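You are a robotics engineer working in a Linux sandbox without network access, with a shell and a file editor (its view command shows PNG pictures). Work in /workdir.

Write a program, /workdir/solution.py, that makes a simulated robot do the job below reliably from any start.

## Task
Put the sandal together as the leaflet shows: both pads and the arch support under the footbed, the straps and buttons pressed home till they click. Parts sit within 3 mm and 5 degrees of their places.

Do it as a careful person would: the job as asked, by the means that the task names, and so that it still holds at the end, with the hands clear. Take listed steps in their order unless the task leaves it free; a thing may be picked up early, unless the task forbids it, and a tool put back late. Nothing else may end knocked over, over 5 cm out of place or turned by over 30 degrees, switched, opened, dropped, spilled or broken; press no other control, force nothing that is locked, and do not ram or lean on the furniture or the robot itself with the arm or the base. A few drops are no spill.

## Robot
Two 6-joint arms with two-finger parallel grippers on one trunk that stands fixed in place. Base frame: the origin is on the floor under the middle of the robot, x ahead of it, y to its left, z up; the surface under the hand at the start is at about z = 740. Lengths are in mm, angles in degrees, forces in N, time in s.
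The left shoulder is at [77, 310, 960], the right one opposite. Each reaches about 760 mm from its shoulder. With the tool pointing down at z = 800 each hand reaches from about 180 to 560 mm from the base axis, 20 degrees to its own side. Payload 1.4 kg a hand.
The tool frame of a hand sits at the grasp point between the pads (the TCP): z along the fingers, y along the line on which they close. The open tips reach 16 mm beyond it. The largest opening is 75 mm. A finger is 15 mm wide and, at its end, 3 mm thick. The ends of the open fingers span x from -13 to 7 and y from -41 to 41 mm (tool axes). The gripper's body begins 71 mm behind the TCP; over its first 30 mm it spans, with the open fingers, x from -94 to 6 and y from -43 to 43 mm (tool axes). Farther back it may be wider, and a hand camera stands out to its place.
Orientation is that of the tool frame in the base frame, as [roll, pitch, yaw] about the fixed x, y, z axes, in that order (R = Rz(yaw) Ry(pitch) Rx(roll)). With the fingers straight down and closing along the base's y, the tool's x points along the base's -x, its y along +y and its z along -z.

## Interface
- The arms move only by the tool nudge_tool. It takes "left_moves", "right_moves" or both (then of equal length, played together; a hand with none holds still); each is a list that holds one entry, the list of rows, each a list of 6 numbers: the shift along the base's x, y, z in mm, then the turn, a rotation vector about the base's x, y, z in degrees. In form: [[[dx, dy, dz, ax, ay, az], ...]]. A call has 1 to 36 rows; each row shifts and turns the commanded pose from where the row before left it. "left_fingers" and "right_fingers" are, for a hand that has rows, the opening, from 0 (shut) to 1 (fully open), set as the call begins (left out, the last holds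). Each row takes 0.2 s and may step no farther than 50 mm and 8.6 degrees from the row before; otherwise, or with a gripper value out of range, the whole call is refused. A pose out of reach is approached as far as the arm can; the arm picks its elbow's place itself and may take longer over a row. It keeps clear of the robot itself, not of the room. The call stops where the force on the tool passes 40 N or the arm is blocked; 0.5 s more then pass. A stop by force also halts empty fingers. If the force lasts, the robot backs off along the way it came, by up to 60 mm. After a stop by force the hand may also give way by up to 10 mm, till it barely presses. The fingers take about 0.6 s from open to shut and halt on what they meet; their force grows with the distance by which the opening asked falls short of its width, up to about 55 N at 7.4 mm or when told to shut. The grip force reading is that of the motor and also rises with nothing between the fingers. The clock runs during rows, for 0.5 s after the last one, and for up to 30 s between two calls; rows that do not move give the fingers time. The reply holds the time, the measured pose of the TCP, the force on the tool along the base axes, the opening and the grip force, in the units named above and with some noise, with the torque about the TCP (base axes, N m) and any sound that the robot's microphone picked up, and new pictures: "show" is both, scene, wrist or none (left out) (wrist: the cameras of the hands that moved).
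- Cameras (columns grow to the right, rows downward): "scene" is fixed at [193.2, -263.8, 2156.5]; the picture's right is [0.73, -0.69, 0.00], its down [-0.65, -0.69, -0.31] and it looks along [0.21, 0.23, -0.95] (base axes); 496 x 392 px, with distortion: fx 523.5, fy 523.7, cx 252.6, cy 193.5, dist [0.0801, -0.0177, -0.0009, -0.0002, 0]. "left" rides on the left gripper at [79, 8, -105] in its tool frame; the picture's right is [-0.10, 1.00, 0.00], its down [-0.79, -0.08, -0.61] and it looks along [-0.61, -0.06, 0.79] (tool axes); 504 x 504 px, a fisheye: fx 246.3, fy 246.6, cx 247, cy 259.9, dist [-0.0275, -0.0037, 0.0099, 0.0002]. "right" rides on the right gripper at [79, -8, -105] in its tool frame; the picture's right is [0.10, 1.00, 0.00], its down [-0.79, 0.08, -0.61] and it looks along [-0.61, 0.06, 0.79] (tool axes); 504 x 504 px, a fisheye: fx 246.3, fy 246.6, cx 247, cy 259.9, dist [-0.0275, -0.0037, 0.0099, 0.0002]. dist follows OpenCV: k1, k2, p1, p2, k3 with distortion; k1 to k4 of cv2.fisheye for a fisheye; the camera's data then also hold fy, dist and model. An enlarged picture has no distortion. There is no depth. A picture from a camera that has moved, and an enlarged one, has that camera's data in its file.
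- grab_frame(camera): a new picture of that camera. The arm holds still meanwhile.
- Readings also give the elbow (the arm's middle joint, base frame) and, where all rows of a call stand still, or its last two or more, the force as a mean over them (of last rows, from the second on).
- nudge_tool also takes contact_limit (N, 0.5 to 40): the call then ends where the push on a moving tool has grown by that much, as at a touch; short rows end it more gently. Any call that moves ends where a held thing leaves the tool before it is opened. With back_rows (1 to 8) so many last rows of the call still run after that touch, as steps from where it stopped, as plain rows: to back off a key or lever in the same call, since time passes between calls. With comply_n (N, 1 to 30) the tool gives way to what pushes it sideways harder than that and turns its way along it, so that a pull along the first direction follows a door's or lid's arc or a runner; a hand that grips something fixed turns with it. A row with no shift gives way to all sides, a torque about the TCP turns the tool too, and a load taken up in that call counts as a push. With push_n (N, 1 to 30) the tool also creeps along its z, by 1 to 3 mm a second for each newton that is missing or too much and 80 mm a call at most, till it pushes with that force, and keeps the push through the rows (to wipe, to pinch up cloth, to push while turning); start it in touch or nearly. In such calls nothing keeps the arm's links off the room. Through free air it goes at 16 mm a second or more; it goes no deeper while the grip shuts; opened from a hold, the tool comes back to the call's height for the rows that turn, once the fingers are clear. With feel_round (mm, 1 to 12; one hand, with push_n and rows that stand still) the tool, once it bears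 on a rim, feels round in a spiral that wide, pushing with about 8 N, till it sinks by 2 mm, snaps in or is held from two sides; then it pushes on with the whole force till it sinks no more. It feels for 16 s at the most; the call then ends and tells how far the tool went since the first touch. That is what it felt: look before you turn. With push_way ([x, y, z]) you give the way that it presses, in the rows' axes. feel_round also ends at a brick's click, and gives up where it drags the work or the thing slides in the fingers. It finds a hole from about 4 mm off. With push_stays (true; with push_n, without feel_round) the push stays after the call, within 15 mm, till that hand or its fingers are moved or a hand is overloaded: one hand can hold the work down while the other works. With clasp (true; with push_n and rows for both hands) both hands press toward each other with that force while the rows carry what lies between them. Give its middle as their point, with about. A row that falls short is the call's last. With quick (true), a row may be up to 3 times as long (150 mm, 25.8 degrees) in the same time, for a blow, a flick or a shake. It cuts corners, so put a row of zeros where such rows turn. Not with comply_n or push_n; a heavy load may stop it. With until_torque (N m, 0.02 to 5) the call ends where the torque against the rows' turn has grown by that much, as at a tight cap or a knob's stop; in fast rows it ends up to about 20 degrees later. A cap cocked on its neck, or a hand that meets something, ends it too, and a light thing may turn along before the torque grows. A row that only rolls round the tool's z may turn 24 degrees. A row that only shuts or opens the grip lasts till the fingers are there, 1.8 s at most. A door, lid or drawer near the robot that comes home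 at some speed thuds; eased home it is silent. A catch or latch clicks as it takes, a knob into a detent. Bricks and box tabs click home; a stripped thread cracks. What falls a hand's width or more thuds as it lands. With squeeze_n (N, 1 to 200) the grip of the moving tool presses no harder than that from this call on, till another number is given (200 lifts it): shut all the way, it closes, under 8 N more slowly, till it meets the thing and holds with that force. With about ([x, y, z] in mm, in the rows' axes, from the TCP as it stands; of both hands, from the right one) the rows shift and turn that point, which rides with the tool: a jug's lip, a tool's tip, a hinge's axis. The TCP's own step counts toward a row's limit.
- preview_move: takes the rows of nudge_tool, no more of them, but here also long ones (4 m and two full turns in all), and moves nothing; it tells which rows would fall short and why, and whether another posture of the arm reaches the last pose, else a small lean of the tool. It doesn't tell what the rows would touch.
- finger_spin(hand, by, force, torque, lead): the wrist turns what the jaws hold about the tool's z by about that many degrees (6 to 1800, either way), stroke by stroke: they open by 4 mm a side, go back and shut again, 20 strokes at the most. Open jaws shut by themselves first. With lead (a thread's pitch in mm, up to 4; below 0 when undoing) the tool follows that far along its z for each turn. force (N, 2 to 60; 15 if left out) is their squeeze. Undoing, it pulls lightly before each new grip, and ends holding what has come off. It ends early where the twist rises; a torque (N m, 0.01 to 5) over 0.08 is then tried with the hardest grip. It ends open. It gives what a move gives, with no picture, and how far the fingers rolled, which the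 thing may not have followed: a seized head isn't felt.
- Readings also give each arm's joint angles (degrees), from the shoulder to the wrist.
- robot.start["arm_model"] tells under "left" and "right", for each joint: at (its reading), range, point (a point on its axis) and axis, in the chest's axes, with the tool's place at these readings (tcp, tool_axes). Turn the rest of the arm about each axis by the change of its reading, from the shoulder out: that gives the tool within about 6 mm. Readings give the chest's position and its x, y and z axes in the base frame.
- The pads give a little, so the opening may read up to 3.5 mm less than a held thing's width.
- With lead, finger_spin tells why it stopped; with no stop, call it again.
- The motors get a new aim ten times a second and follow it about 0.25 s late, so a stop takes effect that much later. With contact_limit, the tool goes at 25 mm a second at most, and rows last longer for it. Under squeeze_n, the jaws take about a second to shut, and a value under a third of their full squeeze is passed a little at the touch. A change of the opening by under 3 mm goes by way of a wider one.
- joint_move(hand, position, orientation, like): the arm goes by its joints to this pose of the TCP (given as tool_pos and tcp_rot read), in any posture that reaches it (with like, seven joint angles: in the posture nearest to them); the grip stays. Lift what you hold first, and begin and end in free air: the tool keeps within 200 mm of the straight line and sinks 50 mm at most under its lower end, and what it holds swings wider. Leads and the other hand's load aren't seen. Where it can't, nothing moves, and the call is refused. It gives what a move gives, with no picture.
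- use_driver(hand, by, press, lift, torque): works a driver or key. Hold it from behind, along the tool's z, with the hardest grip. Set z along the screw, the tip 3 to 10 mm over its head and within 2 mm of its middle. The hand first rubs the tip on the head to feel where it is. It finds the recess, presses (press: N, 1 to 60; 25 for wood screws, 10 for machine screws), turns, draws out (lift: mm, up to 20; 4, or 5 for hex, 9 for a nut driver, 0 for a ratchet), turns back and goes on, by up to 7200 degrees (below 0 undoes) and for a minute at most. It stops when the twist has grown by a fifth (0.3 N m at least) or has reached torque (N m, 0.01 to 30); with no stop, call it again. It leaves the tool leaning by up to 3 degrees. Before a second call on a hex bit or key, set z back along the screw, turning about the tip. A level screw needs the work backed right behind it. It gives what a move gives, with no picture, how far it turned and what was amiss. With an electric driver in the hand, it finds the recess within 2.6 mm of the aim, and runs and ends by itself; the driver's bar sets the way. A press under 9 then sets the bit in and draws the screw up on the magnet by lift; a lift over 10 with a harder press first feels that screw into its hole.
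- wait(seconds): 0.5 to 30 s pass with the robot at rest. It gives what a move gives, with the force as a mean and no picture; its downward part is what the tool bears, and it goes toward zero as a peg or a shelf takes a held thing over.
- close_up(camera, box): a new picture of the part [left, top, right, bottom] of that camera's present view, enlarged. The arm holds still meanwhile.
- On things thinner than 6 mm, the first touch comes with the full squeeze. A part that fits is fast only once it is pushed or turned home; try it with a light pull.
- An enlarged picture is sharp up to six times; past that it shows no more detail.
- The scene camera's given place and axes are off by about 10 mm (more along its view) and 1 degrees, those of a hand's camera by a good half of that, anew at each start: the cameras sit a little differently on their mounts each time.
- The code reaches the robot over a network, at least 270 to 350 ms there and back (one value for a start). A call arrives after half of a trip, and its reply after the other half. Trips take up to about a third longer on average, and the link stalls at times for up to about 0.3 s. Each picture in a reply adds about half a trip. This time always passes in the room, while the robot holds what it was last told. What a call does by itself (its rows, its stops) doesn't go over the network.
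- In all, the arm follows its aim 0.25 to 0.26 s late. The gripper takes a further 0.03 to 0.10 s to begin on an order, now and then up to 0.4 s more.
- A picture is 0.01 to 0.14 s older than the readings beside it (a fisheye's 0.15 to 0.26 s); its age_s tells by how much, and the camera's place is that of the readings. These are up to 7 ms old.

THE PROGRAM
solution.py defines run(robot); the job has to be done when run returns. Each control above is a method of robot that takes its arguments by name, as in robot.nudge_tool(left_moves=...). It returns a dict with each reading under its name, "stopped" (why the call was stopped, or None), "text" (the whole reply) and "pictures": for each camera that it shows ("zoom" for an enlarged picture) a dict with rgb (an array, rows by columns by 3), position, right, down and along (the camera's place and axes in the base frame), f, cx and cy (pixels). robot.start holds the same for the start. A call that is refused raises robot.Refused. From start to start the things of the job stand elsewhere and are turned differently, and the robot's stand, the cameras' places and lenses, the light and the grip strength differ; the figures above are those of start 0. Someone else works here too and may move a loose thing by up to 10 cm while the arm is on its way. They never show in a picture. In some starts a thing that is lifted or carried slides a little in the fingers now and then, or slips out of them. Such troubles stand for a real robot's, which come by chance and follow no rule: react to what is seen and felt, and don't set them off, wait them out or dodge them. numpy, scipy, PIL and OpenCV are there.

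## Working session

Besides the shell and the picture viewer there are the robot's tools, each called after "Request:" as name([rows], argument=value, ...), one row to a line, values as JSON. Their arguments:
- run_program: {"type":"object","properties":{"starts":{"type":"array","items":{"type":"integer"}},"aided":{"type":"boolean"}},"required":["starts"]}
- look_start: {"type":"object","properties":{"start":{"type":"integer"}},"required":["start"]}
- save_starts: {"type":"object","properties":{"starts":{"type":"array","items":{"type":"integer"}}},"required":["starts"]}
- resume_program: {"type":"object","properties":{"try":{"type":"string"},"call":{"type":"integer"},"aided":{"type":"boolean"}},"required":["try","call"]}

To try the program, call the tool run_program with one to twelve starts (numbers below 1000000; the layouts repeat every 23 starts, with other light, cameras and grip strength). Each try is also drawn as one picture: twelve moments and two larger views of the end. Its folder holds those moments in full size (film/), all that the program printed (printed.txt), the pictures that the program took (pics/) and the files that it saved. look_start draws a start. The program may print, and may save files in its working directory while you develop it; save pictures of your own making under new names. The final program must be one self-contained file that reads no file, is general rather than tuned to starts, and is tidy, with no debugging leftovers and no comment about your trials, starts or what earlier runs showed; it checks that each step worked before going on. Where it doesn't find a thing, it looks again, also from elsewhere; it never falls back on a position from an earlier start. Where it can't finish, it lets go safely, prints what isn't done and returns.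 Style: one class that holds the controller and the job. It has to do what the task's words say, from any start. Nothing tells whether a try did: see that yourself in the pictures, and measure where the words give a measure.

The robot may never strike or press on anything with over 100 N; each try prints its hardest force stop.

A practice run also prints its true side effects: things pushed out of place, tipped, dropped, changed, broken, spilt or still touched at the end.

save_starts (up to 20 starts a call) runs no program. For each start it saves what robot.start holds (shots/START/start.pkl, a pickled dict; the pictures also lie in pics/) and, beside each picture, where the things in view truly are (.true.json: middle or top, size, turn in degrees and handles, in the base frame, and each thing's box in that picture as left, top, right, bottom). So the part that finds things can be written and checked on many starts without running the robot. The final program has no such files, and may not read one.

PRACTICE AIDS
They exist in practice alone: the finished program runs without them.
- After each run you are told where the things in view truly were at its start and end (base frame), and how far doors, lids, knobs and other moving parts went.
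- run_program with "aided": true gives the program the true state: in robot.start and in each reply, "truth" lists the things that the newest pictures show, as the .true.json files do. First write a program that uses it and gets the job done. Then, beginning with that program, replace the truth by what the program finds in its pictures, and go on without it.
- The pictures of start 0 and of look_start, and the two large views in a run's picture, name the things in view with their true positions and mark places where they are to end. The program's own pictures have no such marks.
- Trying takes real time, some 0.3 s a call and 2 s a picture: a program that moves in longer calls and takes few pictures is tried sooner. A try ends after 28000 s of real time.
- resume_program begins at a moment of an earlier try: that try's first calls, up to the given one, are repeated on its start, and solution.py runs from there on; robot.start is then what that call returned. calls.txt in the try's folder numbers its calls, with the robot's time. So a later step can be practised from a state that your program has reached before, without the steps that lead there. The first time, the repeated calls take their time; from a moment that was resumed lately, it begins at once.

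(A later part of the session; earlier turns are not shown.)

```bash
cd /workdir; cat src/10_geom.py src/20_solid.py src/30_parts.py
```

```text
from types import SimpleNamespace as Record

import cv2
import numpy as np
from scipy.interpolate import CubicSpline
from scipy.linalg import block_diag
from scipy.optimize import least_squares
from scipy.spatial import cKDTree
from scipy.spatial.transform import Rotation

# ---------------------------------------------------------------- rigid motions (mm, degrees)

X, Y, Z = np.eye(3)
HANDS = ("left", "right")
TABLE = 740.0


def unit(v):
    v = np.asarray(v, float)
    return v / (np.linalg.norm(v, axis=-1, keepdims=True) + 1e-12)


def norm(v):
    return float(np.linalg.norm(v))


def shift(vector):
    """The 4x4 shift by a vector. This and the next helpers also take stacks."""
    vector = np.asarray(vector, float)
    T = np.tile(np.eye(4), vector.shape[:-1] + (1, 1))
    T[..., :3, 3] = vector
    return T


def turn(vector):
    """The 4x4 turn about the origin by a rotation vector."""
    vector = np.asarray(vector, float)
    T = shift(vector * 0)
    T[..., :3, :3] = Rotation.from_rotvec(vector.reshape(-1, 3), degrees=True).as_matrix().reshape(vector.shape + (3,))
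    return T


def about(axis, degrees):
    return turn(np.multiply.outer(degrees, axis))


def inv(T):
    out = shift(-np.einsum("...ji,...j->...i", T[..., :3, :3], T[..., :3, 3]))
    out[..., :3, :3] = np.swapaxes(T[..., :3, :3], -1, -2)
    return out


def apply(T, points):
    points = np.asarray(points, float)
    return points @ np.swapaxes(T[..., :3, :3], -1, -2) + (T[..., None, :3, 3] if points.ndim > 1 else T[..., :3, 3])


def moved(T, step):
    """T shifted by step[:3] and turned about its own origin by step[3:], in the outer axes."""
    step = np.asarray(step, float)
    out = turn(step[..., 3:]) @ T
    out[..., :3, 3] = T[..., :3, 3] + step[..., :3]
    return out


def gap(T, start):
    """The step that takes start to T."""
    R = (T @ inv(start))[..., :3, :3]
    turned = Rotation.from_matrix(R.reshape(-1, 3, 3)).as_rotvec(degrees=True).reshape(R.shape[:-1])
    return np.concatenate([T[..., :3, 3] - start[..., :3, 3], turned], -1)


def frame(origin, x, y, z):
    T = shift(origin)
    T[:3, :3] = Rotation.from_matrix(np.array([x, y, z], float).T).as_matrix()
    return T


def raised(T, height):
    return shift(np.multiply.outer(height, Z)) @ T


def angle(a, b):
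    return float(np.degrees(np.arccos(np.clip(unit(a) @ unit(b), -1, 1))))


def heading(v):
    return float(np.degrees(np.arctan2(v[1], v[0])))


def swing(a, b):
    """The shortest turn that takes direction a to direction b."""
    return turn(unit(np.cross(a, b)) * angle(a, b))


def down(yaw=0.0, lean=0.0):
    """A tool that points down, its camera looking toward yaw, its tips leaning that way by lean."""
    return turn(Z * yaw) @ turn(Y * (180 - lean))


# ---------------------------------------------------------------- cameras

def project(cam, points):
    """Pixels of points that are given in the camera's axes."""
    x, y, z = np.atleast_2d(points).T
    k = cam.get("dist")
    if cam.get("model") == "fisheye":
        r = np.hypot(x, y) + 1e-9
        t = np.arctan2(r, z)
        s = t * np.polyval([k[3], k[2], k[1], k[0], 1], t * t) / r
        x, y = x * s, y * s
    else:
        z = np.maximum(z, 1e-3)
        x, y = x / z, y / z
        if k is not None:
            r2 = np.minimum(x * x + y * y, 2.0)
            s = np.polyval([k[4], k[1], k[0], 1], r2)
            x, y = (x * s + 2 * k[2] * x * y + k[3] * (r2 + 2 * x * x),
                    y * s + 2 * k[3] * x * y + k[2] * (r2 + 2 * y * y))
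    return np.c_[cam["f"] * x + cam["cx"], cam.get("fy", cam["f"]) * y + cam["cy"]]


def rays(cam, pixels):
    """Directions, in the camera's axes, in which it sees these pixels."""
    pixels = np.atleast_2d(np.asarray(pixels, float))
    flat = (pixels - [cam["cx"], cam["cy"]]) / cam["f"]
    for _ in range(8):
        out = np.c_[flat, np.ones(len(flat))]
        if cam.get("model") == "fisheye":
            t = np.linalg.norm(flat, axis=1)
            out = np.c_[unit(flat) * np.sin(t)[:, None], np.cos(t)]
        flat = flat + (pixels - project(cam, out)) / cam["f"]
    return unit(out)


def camera_pose(cam):
    return frame(cam["position"], cam["right"], cam["down"], cam["along"])


def sample(image, pixels):
    """Interpolated values of an image at an (n, m, 2) array of pixels."""
    return cv2.remap(image, pixels.astype(np.float32), None, cv2.INTER_LINEAR,
                     borderMode=cv2.BORDER_REPLICATE)


# ---------------------------------------------------------------- solids and their outlines

def loft(rings, caps=(True, True), sign=1, crease=None, vagueness=0.0, recess=False):
    """A skin through rings of equally many points, as vertices, triangles and edges.

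    sign tells whether the skin shows more (1) or less (-1) of the part's tint than what lies
    beyond its edges, 2 that it differs in brightness either way, and 0 that it only hides things.
    A recess begins at its rim and is seen from inside. The edges of ring number crease count
    even where they are no silhouette, in searches that reach farther than their vagueness.
    """
    rings = np.asarray(rings, float)
    r, n = rings.shape[:2]
    V = rings.reshape(-1, 3)
    at = np.arange(r * n).reshape(r, n)
    after = np.roll(at, -1, 1)
    quads = np.stack([at[:-1], after[:-1], after[1:], at[1:]], -1)
    normal = unit(np.cross(V[quads[..., 2]] - V[quads[..., 0]], V[quads[..., 3]] - V[quads[..., 1]]))
    middle = V[quads].mean(2)
    ends = [unit(np.cross(V[at[k]], V[after[k]]).sum(0)) for k in (0, -1)]
    along = np.sign(ends[0] @ (rings[1].mean(0) - rings[0].mean(0))) or 1.0
    side = -along if recess else along
    first = np.tile(-ends[0] * along, (1, n, 1))
    last = np.tile(ends[1] * side, (1, n, 1))
    normals = np.concatenate([first, normal * side, last])
    inward = [rings[k] + np.cross(ends[k], V[after[k]] - rings[k]) * s for k, s in ((0, 1 - 2 * recess), (-1, 1))]
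    middles = np.concatenate([inward[0][None], middle, inward[1][None]])

    def pairs(faces):
        return np.concatenate([np.stack([faces[:-1], faces[1:]], 2).reshape(-1, 2, 3),
                               np.stack([np.roll(faces[1:-1], 1, 1), faces[1:-1]], 2).reshape(-1, 2, 3)])

    edges = np.concatenate([np.stack([at, after], -1).reshape(-1, 2), np.stack([at[:-1], at[1:]], -1).reshape(-1, 2)])
    way = unit(V[edges[:, 1]] - V[edges[:, 0]])[:, None]
    into = pairs(middles) - V[edges[:, :1]]
    into = unit(into - way * (into * way).sum(-1, keepdims=True))
    quads = quads.reshape(-1, 4)
    faces = [quads[:, :3], quads[:, [0, 2, 3]]]
    i = np.arange(n // 2)
    for k, cap in zip((0, -1), caps):
        if cap and not recess:
            faces += [at[k][np.c_[i, i + 1, n - 1 - i]], at[k][np.c_[i + 1, n - 2 - i, n - 1 - i]]]
    creased = np.full(len(edges), np.inf)
    if crease is not None:
        creased[at[crease]] = vagueness
    signs = np.full(len(edges), sign)
    if recess:
        signs[(r - 1) * n:] = 0
    return Record(V=V, triangles=np.concatenate(faces), edges=edges, normals=pairs(normals), into=into,
                  crease=creased, sign=signs)


def joined(shapes):
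    first = np.cumsum([0] + [len(shape.V) for shape in shapes])
    return Record(**{key: np.concatenate([getattr(shape, key) + k if key in ("triangles", "edges") else getattr(shape, key)
                                          for shape, k in zip(shapes, first)]) for key in vars(shapes[0])})


def solid(tint, *lofts):
    """Lofts joined to a shape of one tint, which weighs the logarithms of red, green and blue."""
    shape = joined(lofts)
    shape.tint = np.tile(np.float32(tint), (len(shape.edges), 1))
    return shape


def placed(T, shape):
    R = T[:3, :3].T
    return Record(**{**vars(shape), "V": apply(T, shape.V), "normals": shape.normals @ R, "into": shape.into @ R})


def triangles(shape, T):
    return apply(T, shape.V)[shape.triangles]


def prism(outline, levels, **options):
    """A loft of a counter-clockwise outline, drawn in by inset at each (z, inset) of levels."""
    ahead = unit(np.roll(outline, -1, 0) - outline)
    both = ahead + np.roll(ahead, 1, 0)
    inward = both[:, ::-1] * [-1, 1] / (both * ahead).sum(1, keepdims=True)
    return loft([np.c_[outline + inward * inset, np.full(len(outline), z)] for z, inset in levels], **options)


def circle(radius, centre=(0, 0), n=32):
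    a = np.arange(n) * 2 * np.pi / n
    return np.c_[np.cos(a), np.sin(a)] * radius + centre


def oblong(length, width, radius=0.0, centre=(0, 0)):
    corners = np.array([(1, 1), (-1, 1), (-1, -1), (1, -1)]) * (np.array([length, width]) / 2 - radius)
    a = np.radians(np.arange(4)[:, None] * 90 + np.linspace(0, 90, 6 if radius else 1))
    return (corners[:, None] + radius * np.stack([np.cos(a), np.sin(a)], -1)).reshape(-1, 2) + centre


def smooth(points, pieces):
    """A closed spline through points."""
    points = np.vstack([points, points[:1]])
    s = np.r_[0, np.cumsum(np.linalg.norm(np.diff(points, axis=0), axis=1) ** 0.5)]
    at = np.interp(np.arange((len(s) - 1) * pieces) / pieces, np.arange(len(s)), s)
    return CubicSpline(s, points, bc_type="periodic")(at)


def skin(shape, spacing=1.3):
    """Points spread evenly over a shape, in random order."""
    chance = np.random.default_rng(0)
    corners = shape.V[shape.triangles]
    area = np.linalg.norm(np.cross(corners[:, 1] - corners[:, 0], corners[:, 2] - corners[:, 0]), axis=1) / 2
    picked = chance.choice(len(area), min(int(area.sum() / spacing ** 2), 30000), p=area / area.sum())
    return np.einsum("nk,nkj->nj", chance.dirichlet([1, 1, 1], len(picked)), corners[picked])


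def hidden(points, faces, margin=0.8):
    """Which points lie behind one of the triangles; all is given in a camera's axes."""
    out = np.zeros(len(points), bool)
    faces = faces[(faces[..., 2] > 5).all(1)]
    flat = faces[..., :2] / faces[..., 2:]
    p = points[:, :2] / np.maximum(points[:, 2:], 1)
    low, high = flat.min(1), flat.max(1)
    i, j = np.nonzero((p[:, :1] >= low[:, 0]) & (p[:, :1] <= high[:, 0]) & (p[:, 1:] >= low[:, 1]) & (p[:, 1:] <= high[:, 1]))
    d = flat[j] - p[i, None]
    w = d[:, [1, 2, 0], 0] * d[:, [2, 0, 1], 1] - d[:, [1, 2, 0], 1] * d[:, [2, 0, 1], 0]
    w = w / (w.sum(1, keepdims=True) + 1e-15)
    nearness = (w / faces[j, :, 2]).sum(1)
    out[i[(w > 0).all(1) & (nearness * (points[i, 2] - margin) > 1)]] = True
    return out


def contour(shape, T, view, count=260, reach=1.0):
    """Points on the visible edges of a shape whose pose is T in the axes of the view's camera."""
    a, b = shape.V[shape.edges[:, 0]], shape.V[shape.edges[:, 1]]
    front = (shape.normals * (inv(T)[:3, 3] - a)[:, None]).sum(-1) > 0
    e = np.flatnonzero(((front[:, 0] != front[:, 1]) | ((shape.crease < reach) & front.all(1))) & (shape.sign != 0))
    size = np.array(view.cam["rgb"].shape[1::-1])
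    ends = [np.clip(project(view.cam, apply(T, p[e])), 0, size) for p in (a, b)]
    run = np.r_[0, np.cumsum(np.linalg.norm(ends[0] - ends[1], axis=1))]
    s = np.arange(0.7, run[-1], max(1.5, run[-1] / count))
    k = np.searchsorted(run, s) - 1
    t, e = ((s - run[k]) / (run[k + 1] - run[k]))[:, None], e[k]
    P = a[e] + t * (b[e] - a[e])
    seen = apply(T, P)
    u = project(view.cam, seen)
    along = unit(project(view.cam, apply(T, P + 0.1 * unit(b[e] - a[e]))) - u)
    inside = project(view.cam, apply(T, P + 0.1 * shape.into[e, 1 - front[e, 0]])) - u
    n = along[:, ::-1] * [1, -1]
    n *= -np.sign((n * inside).sum(1, keepdims=True))
    keep = (u > 3).all(1) & (u < size - 4).all(1) & (seen[:, 2] > 10)
    if keep.any():
        beside = rays(view.cam, u + n * view.cam["f"] * 0.25 / np.maximum(seen[:, 2:], 10))
        keep &= ~hidden(beside * np.linalg.norm(seen, axis=1, keepdims=True), triangles(shape, T))
        for other in view.blockers:
            keep &= ~hidden(seen, other, 0.3)
        if view.mask is not None:
            col, row = np.clip(u, 0, size - 1).astype(int).T
            keep &= view.mask[row, col] == 0
    return Record(P=P[keep], u=u[keep], n=n[keep], sign=shape.sign[e][keep], tint=shape.tint[e][keep])


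def find_edges(view, outline, reach):
    """How far out along each normal the picture has the edge, and how clear that is (0 to 1)."""
    s = np.arange(-reach - 3, reach + 3.1, 0.5)
    along = outline.n[:, ::-1] * [1, -1]
    line = outline.u[:, None] + outline.n[:, None] * s[:, None]
    rgb = np.mean([sample(view.rgb, line + along[:, None] * d) for d in (-1, 0, 1)], 0)
    change = np.log((rgb[:, 4:-8] + 6) / (rgb[:, 8:-4] + 6))
    fall, sign = (change * outline.tint[:, None]).sum(-1), outline.sign[:, None]
    fall = np.where(sign == 2, np.abs(change.mean(-1)), fall * sign)
    fall = np.minimum(fall, 0.35 + 0.3 * fall)
    best = np.argmax(fall * (1 - 0.6 * (s[6:-6] / (reach + 0.5)) ** 2), 1)
    rows = np.arange(len(best))[:, None]
    near = rgb[rows, best[:, None] + np.arange(13)]
    mix = (near * (near[:, 1:4].mean(1) - near[:, 9:12].mean(1))[:, None]).sum(-1)
    slope = np.maximum(mix[:, 2:-4] - mix[:, 4:-2], 0)
    slope = np.maximum(slope - 0.4 * slope.max(1, keepdims=True), 1e-9)
    offset = s[best + 6] + (slope * np.arange(-1.5, 1.6, 0.5)).sum(1) / slope.sum(1)
    return offset, np.clip((fall[rows[:, 0], best] - 0.03) / 0.15, 0, 1)


def make_view(cam, pose, blockers=(), mask=None):
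    """A picture with its camera's pose, and what hides things in it (triangles or a mask)."""
    return Record(cam=cam, pose=pose, rgb=cam["rgb"], blockers=list(blockers), mask=mask)


# ---------------------------------------------------------------- the parts and what stands about them

# A part's origin lies in the middle of its underside. The outsole's x axis points to the toe.
SOLE_EDGE = smooth([
    (-131.9, 0.6), (-130.5, -10.1), (-125.8, -20.3), (-116.6, -29.6), (-103.9, -35.0), (-89.0, -37.7),
    (-71.6, -38.5), (-51.9, -38.4), (-32.1, -39.1), (-22.2, -40.8), (-17.9, -45.3), (-16.2, -49.8),
    (-13.0, -52.0), (3.6, -51.9), (7.2, -50.2), (12.3, -47.4), (19.6, -48.1), (24.9, -51.2), (27.8, -56.5),
    (30.7, -58.2), (47.2, -58.4), (50.6, -56.9), (54.1, -52.6), (61.6, -50.3), (67.8, -50.5), (71.6, -52.9),
    (75.2, -54.4), (92.4, -54.3), (94.7, -52.0), (95.6, -40.9), (100.1, -34.9), (111.3, -26.0), (122.5, -14.2),
    (129.1, -2.5), (131.1, 8.0), (129.7, 18.0), (123.8, 28.6), (112.2, 38.5), (100.9, 44.9), (96.5, 49.1),
    (94.8, 55.4), (91.8, 58.0), (75.5, 57.9), (71.8, 56.3), (67.4, 52.2), (60.1, 51.0), (54.1, 51.9),
    (50.2, 55.2), (46.6, 56.1), (29.9, 55.9), (27.3, 52.3), (27.0, 43.5), (22.7, 37.2), (16.5, 34.2),
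    (11.1, 33.5), (7.0, 35.2), (3.2, 36.4), (-13.6, 36.4), (-16.1, 34.4), (-18.5, 29.9), (-23.0, 26.6),
    (-29.0, 25.7), (-41.2, 28.4), (-56.1, 31.7), (-71.0, 34.8), (-85.7, 36.3), (-99.2, 35.5), (-110.3, 32.9),
    (-119.6, 27.4), (-126.5, 19.5), (-130.5, 10.5)], 2)
CAVITY_EDGE = smooth([
    (-127.3, 0.6), (-126.1, -9.2), (-121.0, -19.4), (-110.0, -28.2), (-91.4, -33.0), (-71.6, -34.2),
    (-51.8, -34.1), (-32.1, -34.9), (-17.3, -36.2), (-0.1, -39.4), (17.2, -43.1), (34.5, -46.2), (51.7, -47.1),
    (69.0, -44.2), (86.5, -37.6), (103.6, -26.6), (118.4, -12.1), (126.9, 8.0), (119.7, 26.5), (104.6, 37.9),
    (87.4, 44.5), (70.0, 46.7), (52.6, 45.5), (35.5, 39.0), (17.9, 29.8), (0.4, 23.4), (-16.7, 20.4),
    (-31.5, 21.7), (-51.3, 26.2), (-71.0, 30.3), (-90.7, 31.9), (-108.9, 28.6), (-119.6, 21.3), (-125.5, 11.5)], 3)
HEEL_POCKET, BALL_POCKET, ARCH_POCKET = (-89.4, 0.1), (57.2, 0.1), (-16.6, -7.9)
TOE_SLOTS, MIDDLE_SLOTS, INSTEP_SLOTS = (83.1, 1.7, 100), (39.2, -1.1, 102), (-4.7, -7.7, 76)  # x, y, span
POCKET_FLOOR, SLOT_FLOOR, CAVITY_FLOOR, RIM = 5.5, 9.0, 11.0, 19.0
BOARD_TOP, SOCKET_TOP = TABLE + 9, TABLE + 20
BRIGHT, YELLOWISH, REDDISH, BLUISH = (1 / 3, 1 / 3, 1 / 3), (0.5, 0.5, -1), (1, -0.6, -0.4), (-1, 0, 1)
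WARM, GREENISH, WHITISH = (1, 0, -1), (-0.75, 1.5, -0.75), (0, 0, 1)
LEEWAY = 10.0  # by which the fingers open wider than a part
PAD_MIDDLE = np.array([1.0, 0, 10])
LEANS = np.arange(-37.5, 38, 7.5)
STEEP = np.array([-60, -52.5, -45, 45, 52.5, 60])
ALL_ROUND = np.arange(-180, 180, 7.5)


def grips(place, leans, width, seating=lambda side, lean: (lean / 20) ** 2, sides=(0,), depth=0.0, skews=(0, 0), rise=0.0):
    """Grips that close along the y axis of the frame place and come down its z axis, leaning.

    width is the part's there, and seating gives the cost of seating the part so held. The hand may
    come askew, turned about z and x by up to skews; the part then comes round as the fingers shut.
    Tilted about x, the hand stays higher by rise for each degree.
    """
    yaws, tilts = (np.unique(np.linspace(-limit, limit, 7)) for limit in skews)
    slants = [(raised(about(Z, yaw) @ about(X, tilt), rise * abs(tilt)), (yaw / 8) ** 2 + (tilt / (0.4 * skews[1] + 1)) ** 2)
              for yaw in yaws for tilt in tilts]
    tools = [(about(Z, side) @ about(Y, 180 - lean) @ shift(depth * Z - PAD_MIDDLE), seating(side, lean))
             for side in sides for lean in leans]
    return [Record(pose=place @ tool, width=width, seating=cost,
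                   ways=[(place @ slant @ tool, skew + 4 * (skew > 1e-6)) for slant, skew in slants]) for tool, cost in tools]


def ways_to_grip(points, holds):
    """How a hand may come to each of the holds, centred on the part's points between its fingers and clear of all others."""
    tree, out = cKDTree(points), []
    for k, hold in enumerate(holds):
        for T, cost in hold.ways:
            x, y, z = apply(inv(T), points).T
            y = y[(z < 17) & (x < 9.5) & (x > 0.86 * z - 18) & (np.abs(y) < hold.width / 2 + 22)]
            T, opening = T @ shift(Y * (y.max() + y.min()) / 2), min(np.ptp(y) + LEEWAY, FULL_OPENING)
            hand = np.vstack([apply(T @ shift(-Z * back), HAND + OPENS * opening) for back in (0, 6, 15)])
            if opening - np.ptp(y) > 5.5 and tree.query(hand, distance_upper_bound=5)[0].min() > 2.5:
                out.append((k, T, opening, cost + (LEEWAY - opening + np.ptp(y)) ** 2 / 4))
    return out


def hooks(right, left, height, dip):
    """Poses of shut fingers from which they can draw a sole sideways, to its right or left; those directions; and costs.

    The tips stand at this height by the sole's centre of mass, at these values of y, and bear down by dip
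    as they draw. The more the fingers slope, the sooner they ride up.
    """
    poses, ways, costs = map(np.array, zip(*(
        (shift((3, y, 0)) @ down(side * 90 + yaw, lean) @ about(Z, roll) @ shift(-16 * Z), -side * Y, ((lean + abs(roll) / 6) / 15) ** 2)
        for side, y in ((1, right), (-1, left)) for yaw in range(-30, 31, 15) for lean in range(8, 45, 6) for roll in (-90, 0, 90))))
    return Record(poses=raised(poses, height - apply(poses, HAND)[..., 2].min(-1)), ways=ways, costs=costs, dip=dip)


def make_part(name, colour, shape, folds=1, holds=(), seat=(0, 0, 0), entry=0.0, rests=(), bulk=None, **more):
    """folds tells the symmetry about z, entry how far the part sinks into its seat on the outsole,
    and rests by which turns it may lie other than upright. Its top is what shows of it when it is seated."""
    points = skin(bulk or shape)
    middle = (points.min(0) + points.max(0)) / 2
    lying = [shift(np.r_[-apply(T, middle)[:2], -apply(T, shape.V)[:, 2].min()]) @ T for T in turn([np.zeros(3), *rests])]
    sunk = max(min(entry, RIM - seat[2]), 0)
    top = Record(**{**vars(shape), "V": np.maximum(shape.V, [-np.inf, -np.inf, sunk]),
                    "sign": shape.sign * (shape.V[shape.edges, 2].max(1) >= sunk)})
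    part = Record(name=name, colour=colour, shape=shape, top=top, skin=points, middle=middle, rests=np.array(lying),
                  radius=np.linalg.norm(points - middle, axis=1).max(), folds=about(Z, np.arange(folds) * 360 / folds),
                  seat=shift(seat), entry=entry, pose=None, seated=False, doubted=False, missed=[], tried=[],
                  clicks="forces" in more,
                  **{"forces": (), "hooks": None, "tolerance": 1.0, "covers": (), "reversible": False, **more})
    if holds:
        numbers, poses, openings, costs = map(np.array, zip(*ways_to_grip(points, holds)))
        used, numbers = np.unique(numbers, return_inverse=True)
        part.grips, part.widths, part.seating = (np.array([getattr(holds[k], key) for k in used]) for key in ("pose", "width", "seating"))
        part.ways = Record(grip=numbers, poses=poses, openings=openings, costs=costs)
    return part


def make_outsole():
    lofts = [prism(SOLE_EDGE, [(0, 0), (RIM - 1.8, 0), (RIM, 1.8)], caps=(False, False), sign=-1),
             prism(CAVITY_EDGE, [(RIM, -1.8), (RIM - 1.8, 0), (CAVITY_FLOOR, 0)], recess=True, crease=1)]
    for edge in circle(17.6, HEEL_POCKET), circle(21.6, BALL_POCKET), oblong(67.2, 23.4, 9.6, ARCH_POCKET):
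        lofts.append(prism(edge, [(CAVITY_FLOOR, 0), (POCKET_FLOOR, 0)], recess=True, crease=0))
    for x, y, span in TOE_SLOTS, MIDDLE_SLOTS, INSTEP_SLOTS:
        lofts += [prism(oblong(14.8, 4.9, 0, (x, y + side * span / 2)), [(RIM, -1.7), (RIM - 1.7, 0), (SLOT_FLOOR, 0)],
                        recess=True, crease=1) for side in (-1, 1)]
    waist = [hold for x in (-33, -40) for hold in grips(shift((x, -6, 11)) @ about(Z, -6), LEANS, 66, sides=(0, 180), skews=(6, 6))]
    return make_part("outsole", "black", solid(BRIGHT, *lofts), 1, waist, hooks=hooks(ARCH_POCKET[1], ARCH_POCKET[1], POCKET_FLOOR + 1, 5),
                     bulk=joined([prism(SOLE_EDGE, [(0, 0), (CAVITY_FLOOR, 0)]), *lofts[:2]]))


def make_pad(name, colour, tint, radius, pocket):
    shape = solid(tint, prism(circle(radius), [(0, 1), (1, 0), (12.4, 0), (14, 1.2)]))
    holds = grips(shift(Z * 12.5), LEANS, 2 * radius) + grips(shift(Z * 9), STEEP, 2 * radius, lambda side, lean: 10 + (lean / 20) ** 2)
    return make_part(name, colour, shape, 24, holds, (*pocket, POCKET_FLOOR), CAVITY_FLOOR - POCKET_FLOOR, [90 * Y],
                     tolerance=0.6, proud=2.7, reversible=True)


def make_arch():
    shape = solid(WHITISH, prism(oblong(66, 22.2, 9), [(0, 1.2), (1.2, 0), (12.5, 0), (14, 1.5)]))
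    holds = grips(shift(Z * 13), LEANS, 22, skews=(27, 18))
    holds += grips(shift(Z * 12.5) @ about(Z, 90), np.r_[LEANS, STEEP], 66, lambda side, lean: 6 + (lean / 20) ** 2)
    return make_part("arch support", "white", shape, 2, holds, (*ARCH_POCKET, POCKET_FLOOR), CAVITY_FLOOR - POCKET_FLOOR, [90 * X],
                     tolerance=0.6, proud=2.7, reversible=True)


def make_footbed():
    def shows_outsole(side, lean):
        return (lean / 20) ** 2 if (lean > 10) == (side == 0) else np.inf

    shape = solid(WARM, prism(CAVITY_EDGE, [(0, 1.8), (1, 0.8), (16.4, 0.8), (18, 2.4)]))
    waist = grips(shift((-24, -7.4, 14)) @ about(Z, -4.8), LEANS, 54.2, shows_outsole, (0, 180), skews=(27, 9))
    return make_part("footbed", "tan", shape, 1, waist, (0, 0, CAVITY_FLOOR), RIM - CAVITY_FLOOR, hooks=hooks(54, -68, 4, 0),
                     proud=5, covers=("heel pad", "arch support", "ball pad"))


def make_strap(name, colour, tint, slots, height, stud):
    """A band on two tabs, whose centre line is a superellipse that reaches this height."""
    half = slots[2] / 2
    a = np.linspace(0, np.pi / 2, 300)
    line = np.vstack([(half, 10), np.c_[half * np.cos(a) ** 0.685, 15 + (height - 15) * np.sin(a) ** 0.685]])
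    run = np.r_[0, np.cumsum(np.linalg.norm(np.diff(line, axis=0), axis=1))]
    line = np.column_stack([np.interp(np.linspace(0, run[-1], 13), run, column) for column in line.T])
    line = np.vstack([line, line[-2::-1] * [-1, 1]])
    normal = unit(np.gradient(line, axis=0))[:, ::-1] * [1, -1]
    normal[[0, -1]] = (1, 0), (-1, 0)
    outer = line + normal * 2.5
    inner = line - normal * (2.5 + 3.5 * np.maximum(0, 1 - np.abs(line[:, :1]) / 25))
    rings = [[(x, *p) for x, p in ((10, o), (11, o - n), (11, i + n), (10, i), (-10, i), (-11, i + n), (-11, o - n), (-10, o))]
             for o, i, n in zip(outer, inner, normal)]
    lofts = [loft(rings)] + [prism(oblong(14, 4, 0, (0, y)), [(0, 1.2), (1.2, 0), (10, 0)], caps=(True, False))
                             for y in (-half, half)]
    shape = solid(tint, *lofts)
    if stud:
        post = prism(circle(2.7, n=12), [(height + 2.5, 0), (height + 7.8, 0), (height + 9, 1.2)])
        shape = joined([shape, solid(YELLOWISH, post)])
    holds = grips(shift(Z * (height - 1.7)) @ about(Z, 90), LEANS, 22, lambda side, lean: (lean / 12) ** 2, depth=5, skews=(27, 33))
    for k in 2, 4, 6, 8:
        across = np.r_[0, normal[k]]
        place = frame((0, *line[k]), np.cross(across, X), across, X)
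        holds += grips(place, ALL_ROUND[::1 if k < 5 else 2], 5, lambda side, lean: np.inf, (0, 180))
    return make_part(name, colour, shape, 2, holds, (*slots[:2], SLOT_FLOOR), RIM - SLOT_FLOOR,
                     [90 * Y] if stud else [90 * Y, 180 * Y], forces=(18, 25, 30), proud=6, covers=("footbed",), crown=height + 4.5)


def make_button(strap):
    shape = solid(YELLOWISH, prism(circle(10), [(12, 9), (11.5, 5.5), (10.4, 2.3), (9.4, 0.9), (8.2, 0), (0, 0)], crease=3, vagueness=1.2),
                  prism(circle(3.2, n=16), [(0, -1.1), (1.1, 0)], recess=True, crease=0, sign=2))
    holds = grips(shift(Z * 8), ALL_ROUND[np.abs(ALL_ROUND) < 50], 20, lambda side, lean: (lean / 5) ** 2 if abs(lean) < 20 else np.inf,
                  skews=(0, 27), rise=0.2)
    holds += grips(shift(Z * 4), ALL_ROUND[np.abs(ALL_ROUND) > 50], 20, lambda side, lean: np.inf)
    return make_part(f"button of the {strap.name}", "brass", shape, 24, holds, strap.seat[:3, 3] + Z * strap.crown,
                     4.5, [90 * Y, 180 * Y], forces=(12, 18, 24), proud=3.5, covers=(strap.name,))


def make_steps():
    """The parts that go into the outsole, in the order of the leaflet."""
    middle = make_strap("middle strap", "white", WHITISH, MIDDLE_SLOTS, 63.2, True)
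    instep = make_strap("instep strap", "blue", BLUISH, INSTEP_SLOTS, 77.5, True)
    return [make_pad("heel pad", "orange", WARM, 17, HEEL_POCKET), make_arch(),
            make_pad("ball pad", "yellow", YELLOWISH, 21, BALL_POCKET), make_footbed(),
            make_strap("toe strap", "red", REDDISH, TOE_SLOTS, 50.1, False), middle, instep,
            make_button(middle), make_button(instep)]


def make_board():
    """The green top of a board."""
    return make_part("board", "green", solid(GREENISH, prism(oblong(277.6, 277.6), [(0, 0), (0.05, 0)])), 4)


def make_leaflet():
    """An A3 sheet that leans back from its lower edge, along x."""
    sheet = loft([[(x + back, y, z) for x, y, z in ((0, -210, 0), (0, 210, 0), (135, 210, 265), (135, -210, 265))]
                  for back in (0, 1)])
    side = np.linspace((5, 200, 6), (75, 200, 143), 8)
    return make_part("leaflet", "white", solid(BRIGHT, sheet),
                     border=np.vstack([np.linspace(side[0] * [1, -1, 1], side[0], 40), side, side * [1, -1, 1]]))
```

```bash
cd /workdir; cat src/40_arm.py
```

```text
# ---------------------------------------------------------------- the arms

# An arm has the joints: azimuth, shoulder, elbow, wrist pitch, wrist side and roll.
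AXES = np.array([Z, Y, Y, Y, X, Z])
LINKS = np.array([(0, 0, 0), (20, 0, 0), (0, 0, 264), (0, 0, 252.2), (0, 0, 73.7), (0, 0, 0), (43.9, 0, 166.8)])
LOW = np.array([-120, -60, 23, -74.2, -70, -118])
HIGH = np.array([120, 118, 155, 101.8, 70, 118])
FRICTION = np.array([0.12, 0.36, 0.08, 0.55, 0.48, 0.6])  # how far a joint trails its command
RUN_UP = np.array([0.4, 1.0, 1.0, 1.2, 0.8, 0.8])

# An arm's errors, usual values and spreads: joint offsets, sag, pose of the base, place of the tool.
USUAL_ERRORS = np.r_[0, 0, 0, 0, 0, 0, 0, 0.13, 0.02, 0.72, 1.47, 0.28, 0, 0, -1, 0, -0.85, 0, 0, 0.3, -1.9]
ERROR_SPREAD = np.r_[0.8, 0.8, 1.1, 1.5, 2, 2.5, 0.01, 0.1, 0.15, 0.25, 0.3, 0.3, 5, 4, 2.5, 0.3, 0.3, 0.2, 0.7, 0.7, 1]


def chain(q):
    """The frames of the six joints and of the tool, in the axes of the arm's base."""
    q = np.asarray(q, float)
    frames = [np.eye(4)]
    for k in range(6):
        frames.append(frames[-1] @ shift(LINKS[k]) @ about(AXES[k], q[..., k]))
    return np.stack(frames[1:] + [frames[-1] @ shift(LINKS[6])], -3)


def joints_at(T):
    """The joint angles for a tool pose in the axes of the arm's base; out of reach, the elbow is straight."""
    x, y, z = np.moveaxis(apply(T, -LINKS[6]), -1, 0)
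    azimuth = np.arctan2(y, x)
    c, s = np.cos(azimuth)[..., None], np.sin(azimuth)[..., None]
    out, across = c * T[..., 0, :3] + s * T[..., 1, :3], c * T[..., 1, :3] - s * T[..., 0, :3]
    pitch = np.arctan2(out[..., 2], T[..., 2, 2]) % (2 * np.pi)
    upper, fore, wrist = LINKS[2:5, 2]
    r, z = np.hypot(x, y) - LINKS[1, 0] - wrist * np.sin(pitch), z - wrist * np.cos(pitch)
    elbow = np.arccos(np.clip((r * r + z * z - upper ** 2 - fore ** 2) / (2 * upper * fore), -1, 1))
    shoulder = np.arctan2(r, z) - np.arctan2(fore * np.sin(elbow), upper + fore * np.cos(elbow))
    return np.degrees(np.stack([azimuth, shoulder, elbow, pitch - shoulder - elbow,
                                -np.arcsin(np.clip(across[..., 2], -1, 1)),
                                np.arctan2(across[..., 0], across[..., 1])], -1))


def strain(q):
    """A cost that grows toward the joints' limits and is infinite past them."""
    spare = np.minimum(q - LOW, HIGH - q)
    return np.where(spare.min(-1) > 1, np.maximum(0, 1 - spare / [15, 15, 28, 15, 15, 20]) ** 2 @ [6, 6, 10, 6, 6, 6], np.inf)


def deflection(q, errors):
    """How far the true joint angles lie from those read: a constant and a sag under the hand's weight."""
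    frames = chain(q)
    lever = apply(frames[..., 6, :, :], (-30, 0, -110))[..., None, :] - frames[..., :6, :3, 3]
    axes = np.einsum("...kij,kj->...ki", frames[..., :6, :3, :3], AXES)
    return errors[..., :6] + errors[..., 6:12] * np.cross(lever, axes)[..., 2] / 100


def true_tool(base, q, errors):
    return moved(base, errors[..., 12:18]) @ chain(q + deflection(q, errors))[..., 6, :, :] @ shift(errors[..., 18:])


# ---------------------------------------------------------------- the hands (tool axes)

# Sections of a finger: z, x toward the camera, x away from it, and y of the outer and inner face past the opening.
FINGER = np.array([(16, 2.7, -1.2, 2.7, 0), (14.15, 7.3, -3.7, 2.2, -0.3), (8, 7.6, -9.5, 3.25, -0.3),
                   (0, 7.6, -16.3, 4.6, -0.3), (-8, 7.5, -23.4, 6.1, 0.1), (-16, 8, -30.5, 7.75, 0.6),
                   (-26, 8, -41, 12, 1), (-38, 8.1, -52, 16.9, 1.4), (-50, 9.5, -66, 21.5, 2)])
CAMERA_AT = np.array([79.2, 7.9, -104.8])
FULL_OPENING = 75.0


def finger_rings(width):
    return np.array([[[(x, side * (width / 2 + y), z) for x, y in ((near, inner), (near, outer), (far, (inner + outer) / 2), (far, inner))]
                      for z, near, far, outer, inner in FINGER] for side in (1, -1)])


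def finger_shape(width):
    shape = solid(BRIGHT, *(loft(rings, sign=-1) for rings in finger_rings(width)))
    x, _, z = shape.V[shape.edges].min(1).T
    shape.sign[(z < -45) | ((z < -20) & (x < -20))] = 0
    return shape


def box(low, high, spacing):
    """Points on the surface of a box."""
    axes = [np.linspace(a, b, max(2, round((b - a) / spacing) + 1)) for a, b in zip(low, high)]
    points = np.stack(np.meshgrid(*axes), -1).reshape(-1, 3)
    return points[((points == low) | (points == high)).any(1)]


def ball(radius):
    """Points on a sphere."""
    return unit(box((-1, -1, -1), (1, 1, 1), 1)) * radius


def hand_pieces(width):
    """Convex clouds of points that cover a hand: finger tips and roots, body, motor and camera."""
    rings = finger_rings(width)
    foot = np.array([(x, width / 2 + y, z) for x in (-96, 9) for y in (0, 27) for z in (-54, -68)])
    lens = [(x, y, z) for x, z in ((72, -112), (87, -99), (105, -116), (90, -130)) for y in (-20, 0, 20)]
    return [*rings[:, :6].reshape(2, -1, 3), *rings[:, 5:].reshape(2, -1, 3), foot, foot * [1, -1, 1],
            box((-94, -45, -95), (8, 45, -62), 30), box((-76, -30, -170), (-12, 30, -95), 30), np.array(lens)]


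def hand_points():
    """Points on a shut hand, and which way each goes as it opens."""
    rings = finger_rings(0)[0]
    between = [(rings[k] + rings[k + 1]) / 2 for k in range(2, 8)]
    flanks = [(rings[k, [0, 1]] + rings[k, [3, 2]]) / 2 for k in range(3, 9)]
    finger = np.vstack([*rings, *between, *flanks, box((-96, 0, -56), (9, 27, -54), 22)[::2]])
    body = np.vstack([box((-94, -45, -95), (8, 45, -62), 24), *hand_pieces(0)[-2:]])
    return np.vstack([finger, finger * [1, -1, 1], body]), np.repeat([Y, -Y, 0 * Y], [len(finger)] * 2 + [len(body)], 0) / 2


def arm_balls(frames):
    """The middles of balls that cover an arm from the shoulder to the wrist."""
    shoulder, elbow, wrist, middle = (frames[..., k, None, :3, 3] for k in (1, 2, 3, 4))
    t = np.linspace(0, 1, 6)[:-1, None]
    return np.concatenate([shoulder + (elbow - shoulder) * t, elbow + (wrist - elbow) * t, wrist, middle], -2)


HAND, OPENS = hand_points()
ARM_RADIUS = 48
CHEST = np.array([(-100, -442, -150), (160, 442, -105)])  # the plate that bears the arms, from the chest's origin
```

```bash
cd /workdir; cat src/50_vision.py src/60_room.py
```

```text
# ---------------------------------------------------------------- fitting shapes to pictures

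EDGE_BIAS = 0.1


def edge_rows(shape, T, view, reach, count):
    """The distances (pixels) from a shape's outline to the picture's edges, and how a step of T changes them."""
    seen = inv(view.pose) @ T
    outline = contour(shape, seen, view, count, reach)
    if len(outline.u) < 4:
        return np.zeros((0, 6)), np.zeros(0), np.zeros(0), np.zeros(0)
    points = apply(seen, outline.P)
    pixels = np.clip(reach * view.cam["f"] / np.median(np.linalg.norm(points, axis=1)), 2, 40)
    offset, clear = find_edges(view, outline, round(pixels))
    slope = np.stack([((project(view.cam, points + 0.01 * a) - outline.u) * outline.n).sum(1) / 0.01
                      for a in np.eye(3)], 1) @ view.pose[:3, :3].T
    lever = outline.P @ T[:3, :3].T
    return np.c_[slope, np.radians(np.cross(lever, slope))], offset, clear, np.full(len(clear), pixels)


def robust_step(J, offset, clear, pixels, stiffness, prior):
    """The step that best meets edge rows and a prior step; its information, and which rows it meets."""
    step = np.zeros(len(prior))
    for _ in range(4):
        weight = clear / (1 + ((offset - J @ step) / np.maximum(0.5, pixels / 4)) ** 2) / np.maximum(1.5, pixels / 3) ** 2
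        information = J.T @ (J * weight[:, None])
        step = np.linalg.solve(information + np.diag(stiffness), J.T @ (weight * offset) + stiffness * prior)
    return step, information, (np.abs(offset - J @ step) < np.maximum(0.8, pixels / 4)) * np.minimum(1, 2 * clear)


def fit(shape, T, views, reaches, spread, count=240, slack=0.01, drift=0.0):
    """Moves a shape from T onto the edges of the views.

    Edges are sought within each of the reaches (mm) in turn. spread tells how far T may be off,
    and slack how far each view; all edges may also show a little too far out or in. Gives the
    pose, what the edges tell about it (an information matrix), and the share and the number of
    outline points that lie on an edge.
    """
    start, drift = T, np.zeros((len(views), 3)) + drift
    stiffness = 1 / np.square(np.r_[np.repeat(spread, 6 // len(spread)), np.full(drift.size, slack), EDGE_BIAS])
    for reach in reaches:
        rows = [edge_rows(shape, shift(d) @ T, view, reach, count) for view, d in zip(views, drift)]
        J, offset, clear, pixels = map(np.concatenate, zip(*rows))
        J = np.c_[J, block_diag(*(row[0][:, :3] for row in rows)), pixels / reach]
        step, information, hits = robust_step(J, offset, clear, pixels, stiffness, np.r_[gap(start, T), -drift.ravel(), 0])
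        T, drift = moved(T, step[:6]), drift + step[6:-1].reshape(-1, 3)
    return Record(pose=T, information=information[:6, :6], share=hits.sum() / max(len(hits), 20), hits=hits.sum(),
                  merit=2 * hits.sum() - len(hits), drift=drift)


def best_of(fits, enough=0.93):
    """The best of some fits, or the first that is good enough."""
    best = None
    for found in fits:
        best = found if best is None or found.share > best.share else best
        if best.share > enough:
            break
    return best


def jogged(T, distance):
    """A pose, and the six poses at a distance from it."""
    return shift(np.vstack([np.zeros(3), np.eye(3), -np.eye(3)]) * distance) @ T


# ---------------------------------------------------------------- finding things by their colour

# Each colour's range of log brightness, log red over green and log green over blue, against the table's grey.
COLOURS = {
    "green": ((-0.9, 0.3), (-0.8, -0.17), (0.08, 0.6)), "black": ((-2.5, -0.65), (-0.1, 0.12), (-0.2, 0.1)),
    "white": ((0.35, 1.5), (-0.06, 0.1), (-0.06, 0.12)), "tan": ((-0.4, 0.5), (0.18, 0.36), (0.3, 0.52)),
    "orange": ((-0.8, 0.5), (0.5, 0.9), (0.5, 1.3)), "yellow": ((-0.9, 0.7), (0.08, 0.3), (0.7, 2)),
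    "brass": ((-1.2, 0.5), (0.1, 0.45), (0.6, 2)), "red": ((-1.2, 0.3), (0.65, 1.6), (-0.1, 0.3)),
    "blue": ((-1.2, 0.4), (-1, -0.1), (-1, -0.25))}


def likeness(view, colour):
    """How much each pixel looks like a colour (0 to 1)."""
    if colour not in view.likeness:
        logs = np.log((view.rgb + np.float32(3)) / np.float32(view.grey + 3))
        features = logs @ np.float32([BRIGHT, (1, -1, 0), (0, 1, -1)]).T
        low, high = np.float32(COLOURS[colour]).T
        slack = np.float32([0.3, 0.1, 0.12]) + 0.15 * np.abs(np.clip(0, low, high)) * np.float32([0, 1, 1])
        outside = (features - np.clip(features, low, high)) / slack
        view.likeness = {colour: np.clip(1 - np.sqrt(outside ** 2 @ np.ones(3, np.float32)), 0, 1)}
    return view.likeness[colour]


def plan_view(views, colour, corner, cell, size):
    """The likeness to a colour of a level grid of places from a corner on, as a mean over the views that see them."""
    coarse = np.array(size) // 4 + 1
    x, y = np.meshgrid(*((np.arange(n) * 4 + 1.5) * cell for n in coarse), indexing="ij")
    places = np.c_[x.ravel(), y.ravel(), np.zeros(x.size)] + corner
    total, weight = np.float32(0), np.float32(0.4)
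    for view in views:
        pixels = np.float32(project(view.cam, apply(inv(view.pose), places))).reshape(*coarse, 2)
        pixels = cv2.resize(pixels, None, fx=4, fy=4)[:size[0], :size[1]]
        free = cv2.remap(view.unexplained, pixels, None, cv2.INTER_NEAREST)
        total, weight = total + free * sample(likeness(view, colour), pixels), weight + free
    return total / weight


def explain(views, part):
    """Takes the pixels that show a part out of all further searches."""
    for view in views:
        col, row = np.clip(project(view.cam, apply(inv(view.pose) @ part.pose, part.skin)), 0, 503).astype(int).T
        cover = np.zeros_like(view.mask)
        cover[row, col] = 1
        view.unexplained[(cv2.dilate(cover, np.ones((7, 7))) > 0) & (likeness(view, part.colour) > 0.1)] = 0


def centring(part, T, view):
    """The shift across the line of sight that brings a small part onto the nearest patch of its colour and size."""
    middle = apply(inv(view.pose) @ T, part.middle)
    pixel, radius = project(view.cam, middle)[0], part.radius * view.cam["f"] / norm(middle)
    patches = cv2.GaussianBlur(likeness(view, part.colour) * (view.mask == 0), (0, 0), radius / 2, borderType=cv2.BORDER_CONSTANT)
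    spots = np.indices(patches.shape)[::-1].reshape(2, -1).T
    patches = patches.ravel() * (patches == cv2.dilate(patches, np.ones((5, 5)))).ravel()
    pixel = spots[(patches / (6 + np.linalg.norm(spots - pixel, axis=1) / radius)).argmax()] if patches.max() > 0.1 else pixel
    return view.pose[:3, :3] @ (rays(view.cam, pixel)[0] * norm(middle) - middle)


def levelled(part, T):
    """The pose next to T in which a part would lie on a level surface."""
    ups = (part.rests[:, None] @ part.folds)[..., 2, :3].reshape(-1, 3)
    middle = apply(T, part.middle)
    return shift(middle) @ swing(T[:3, :3] @ ups[(ups @ T[2, :3]).argmax()], Z) @ shift(-middle) @ T


def righted(part, T):
    """A pose that looks the same, with the top of a reversible part up."""
    flip = shift(part.middle) @ about(X, 180) @ shift(-part.middle)
    return T @ flip if part.reversible and T[2, 2] < -0.1 else T


def fit_closely(part, T, views, flat):
    """Fits a loose part to enlarged views. On flat ground it takes more to believe that it lies tilted.

    A round part is tried in all its tilts, and the one that explains the most edge is taken, a button's hole included.
    """
    T, middle, small, is_round = righted(part, T), apply(T, part.middle), part.radius < 40, len(part.folds) > 2
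    drift = np.array([centring(part, T, view) for view in views]) if small else 0.0
    if is_round:
        tilts = [0, 180] + [30] * 6 + [90] * 6 + [140] * 6 * (not part.reversible)
        starts = shift(middle) @ about(Z, np.arange(len(tilts)) * 60.0) @ about(Y, np.array(tilts, float)) @ shift(-part.middle)
    else:
        level = levelled(part, T)
        length = level[:3, np.ptp(part.skin, axis=0).argmax()]
        starts = [level, T, *shift(middle) @ about(length, np.array([-25.0, 25, -50, 50, 90])) @ shift(-middle) @ level]
    reaches = (3, 2, 2, 1.5, 1, 0.7) if part.radius < 30 else (8, 6, 4, 3, 2, 1.5, 1, 0.7)

    def best_from(poses, spread):
        fits = (fit(part.shape, pose, views, reaches, spread, 500 if is_round else 140, 3, drift) for pose in poses)
        found = max(fits, key=lambda found: found.merit) if is_round else best_of(fits, 0.95 if small else 0.8)
        found.pose = righted(part, found.pose)
        return found

    free = best_from(starts, (8, 20))
    level = best_from([levelled(part, pose) for pose in (free.pose, *starts[:1 + is_round])], (8, 8, 8, 0.5, 0.5, 20))
    return level if level.share + (0.2 if flat else 0.02) > free.share else free


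def fit_large(shape, T, views):
    """Fits a large shape that lies nearly level and whose pose is nearly known."""
    starts = [(T, 3), (T, 8)] + [(start, 4) for distance in (4, 9) for start in jogged(T, distance)[1:]]
    return best_of((fit(shape, start, views, [r for r in (8, 6, 4, 3, 2, 1.5, 1, 0.7) if r <= reach], (6, 6, 3, 1, 1, 3), 400)
                    for start, reach in starts), 0.75)


def fit_nearby(part, view):
    """Fits a part whose pose is nearly known to a single view."""
    if part.radius > 30:
        return fit_large(part.shape, part.pose, [view])
    starts = jogged(shift(centring(part, part.pose, view)) @ part.pose, 3.5)
    return best_of((fit(part.shape, T, [view], (3, 2, 2, 1.5, 1, 0.7), (4, 4, 2, 1.5, 1.5, 3), 140) for T in starts), 0.85)


def surroundings(part, T):
    """Points round a part, for framing a picture of it."""
    points = part.skin[:200]
    return apply(T, points + 7 * unit(points - part.middle))


def nearest(views, point, count):
    """The views that show a point from nearest by."""
    def distance(view):
        seen = apply(inv(view.pose), point)
        col, row = np.clip(project(view.cam, seen)[0], 0, 503).astype(int)
        return norm(seen) + (0 if view.unexplained[row, col] else 1000)
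    return sorted(views, key=distance)[:count]


def postures(part, count):
    """The ways in which a part may lie at the origin, in count steps round the vertical."""
    yaws = about(Z, np.arange(count) * 360 / count)
    return np.array([yaw @ rest for rest in part.rests
                     for yaw in (yaws if abs(rest[2, 2]) < 0.5 else yaws[:max(1, count // len(part.folds))])])


def guesses(views, colour, marks, poses, low, high, count, surround=40, heights=None):
    """Where between the corners low and high, in one of the poses, marks best stand out in a colour.

    Places under a map of heights do not count.
    """
    radius = np.linalg.norm(marks - marks.mean(0), axis=1).max()
    cell = np.clip(radius / 10, 4, 10)
    points = np.round(apply(poses, marks) / cell).astype(int)
    reach = np.abs(points[..., :2]).max() + 3
    size = np.ceil((np.array(high) - low) / cell).astype(int) + 1
    corner = np.array(low) - reach * cell
    floor = 0 if heights is None else heights[cells(np.moveaxis(np.indices(size + 2 * reach), 0, -1) * cell + corner)]
    field = {}
    for k in np.unique(points[..., 2]):
        layer = plan_view(views, colour, [*corner, TABLE + k * cell], cell, size + 2 * reach)
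        layer -= cv2.GaussianBlur(layer, (0, 0), min(8 + 0.6 * radius, surround) / cell)
        field[k] = np.where(TABLE + k * cell + 12 > floor, layer, -0.1)
    top, best = np.full(size, -1.0), np.zeros(size, int)
    for n, cloud in enumerate(points + [reach, reach, 0]):
        score = sum(field[k][i:i + size[0], j:j + size[1]] for i, j, k in cloud) / len(marks)
        best[score > top] = n
        top = np.maximum(top, score)
    out = []
    for _ in range(count):
        i, j = np.unravel_index(top.argmax(), top.shape)
        out.append((top[i, j], shift(np.r_[low + np.array([i, j]) * cell, TABLE]) @ poses[best[i, j]]))
        cv2.circle(top, (int(j), int(i)), int(min(radius + 5, 2 * surround) / cell), -1, -1)
    return out


# ---------------------------------------------------------------- free space, as a map of heights

CELL, MAP_CORNER, MAP_SIZE = 2.0, np.array([-150.0, -900.0]), np.array([560, 860])
MARGINS = np.float32([1, 3, 6, 12, 24, 44])


def cells(points):
    index = np.clip((points[..., :2] - MAP_CORNER) / CELL + 0.5, 0, MAP_SIZE - 1).astype(np.int32)
    return index[..., 0], index[..., 1]


def area(points):
    """The map's cells within the convex hull of points."""
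    corners = cv2.convexHull(np.column_stack(cells(points)[::-1]))
    return cv2.fillConvexPoly(np.zeros(MAP_SIZE, np.uint8), corners, 1) > 0


def distance_to(region):
    return cv2.distanceTransform(np.uint8(~region), cv2.DIST_L2, 5) * CELL


def on_map(heights, points):
    np.maximum.at(heights, cells(points), points[:, 2])


def swell(heights):
    """The heights with all things grown sideways by each of the margins."""
    layers = [heights]
    for radius in np.diff(np.ceil(MARGINS / CELL), prepend=0).astype(int):
        layers.append(cv2.dilate(layers[-1], cv2.getStructuringElement(cv2.MORPH_ELLIPSE, (2 * radius + 1,) * 2)))
    return layers[1:]


def clearance(room, points):
    """How far points keep from all things in a swollen map, up to the last margin."""
    index, z = np.ravel_multi_index(cells(points), MAP_SIZE), np.float32(points[..., 2])
    return np.max([np.minimum(z - layer.take(index), margin) for layer, margin in zip(room, MARGINS)], 0)


def crowding(room, poses, openings):
    """A cost for how near a hand in these poses comes to things; its tips may come nearest."""
    wanted = np.clip(3 + 0.2 * (16 - HAND[:, 2]), 0, 16)
    costs = [np.zeros(0)]
    for first in range(0, len(poses), 1000):
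        some = slice(first, first + 1000)
        lack = (1 - clearance(room, apply(poses[some], HAND + OPENS * openings[some, None, None])) / wanted).max(-1)
        costs.append(np.where(lack < 0.85, 12 * np.maximum(lack, 0) ** 2, np.inf))
    return np.concatenate(costs)
```

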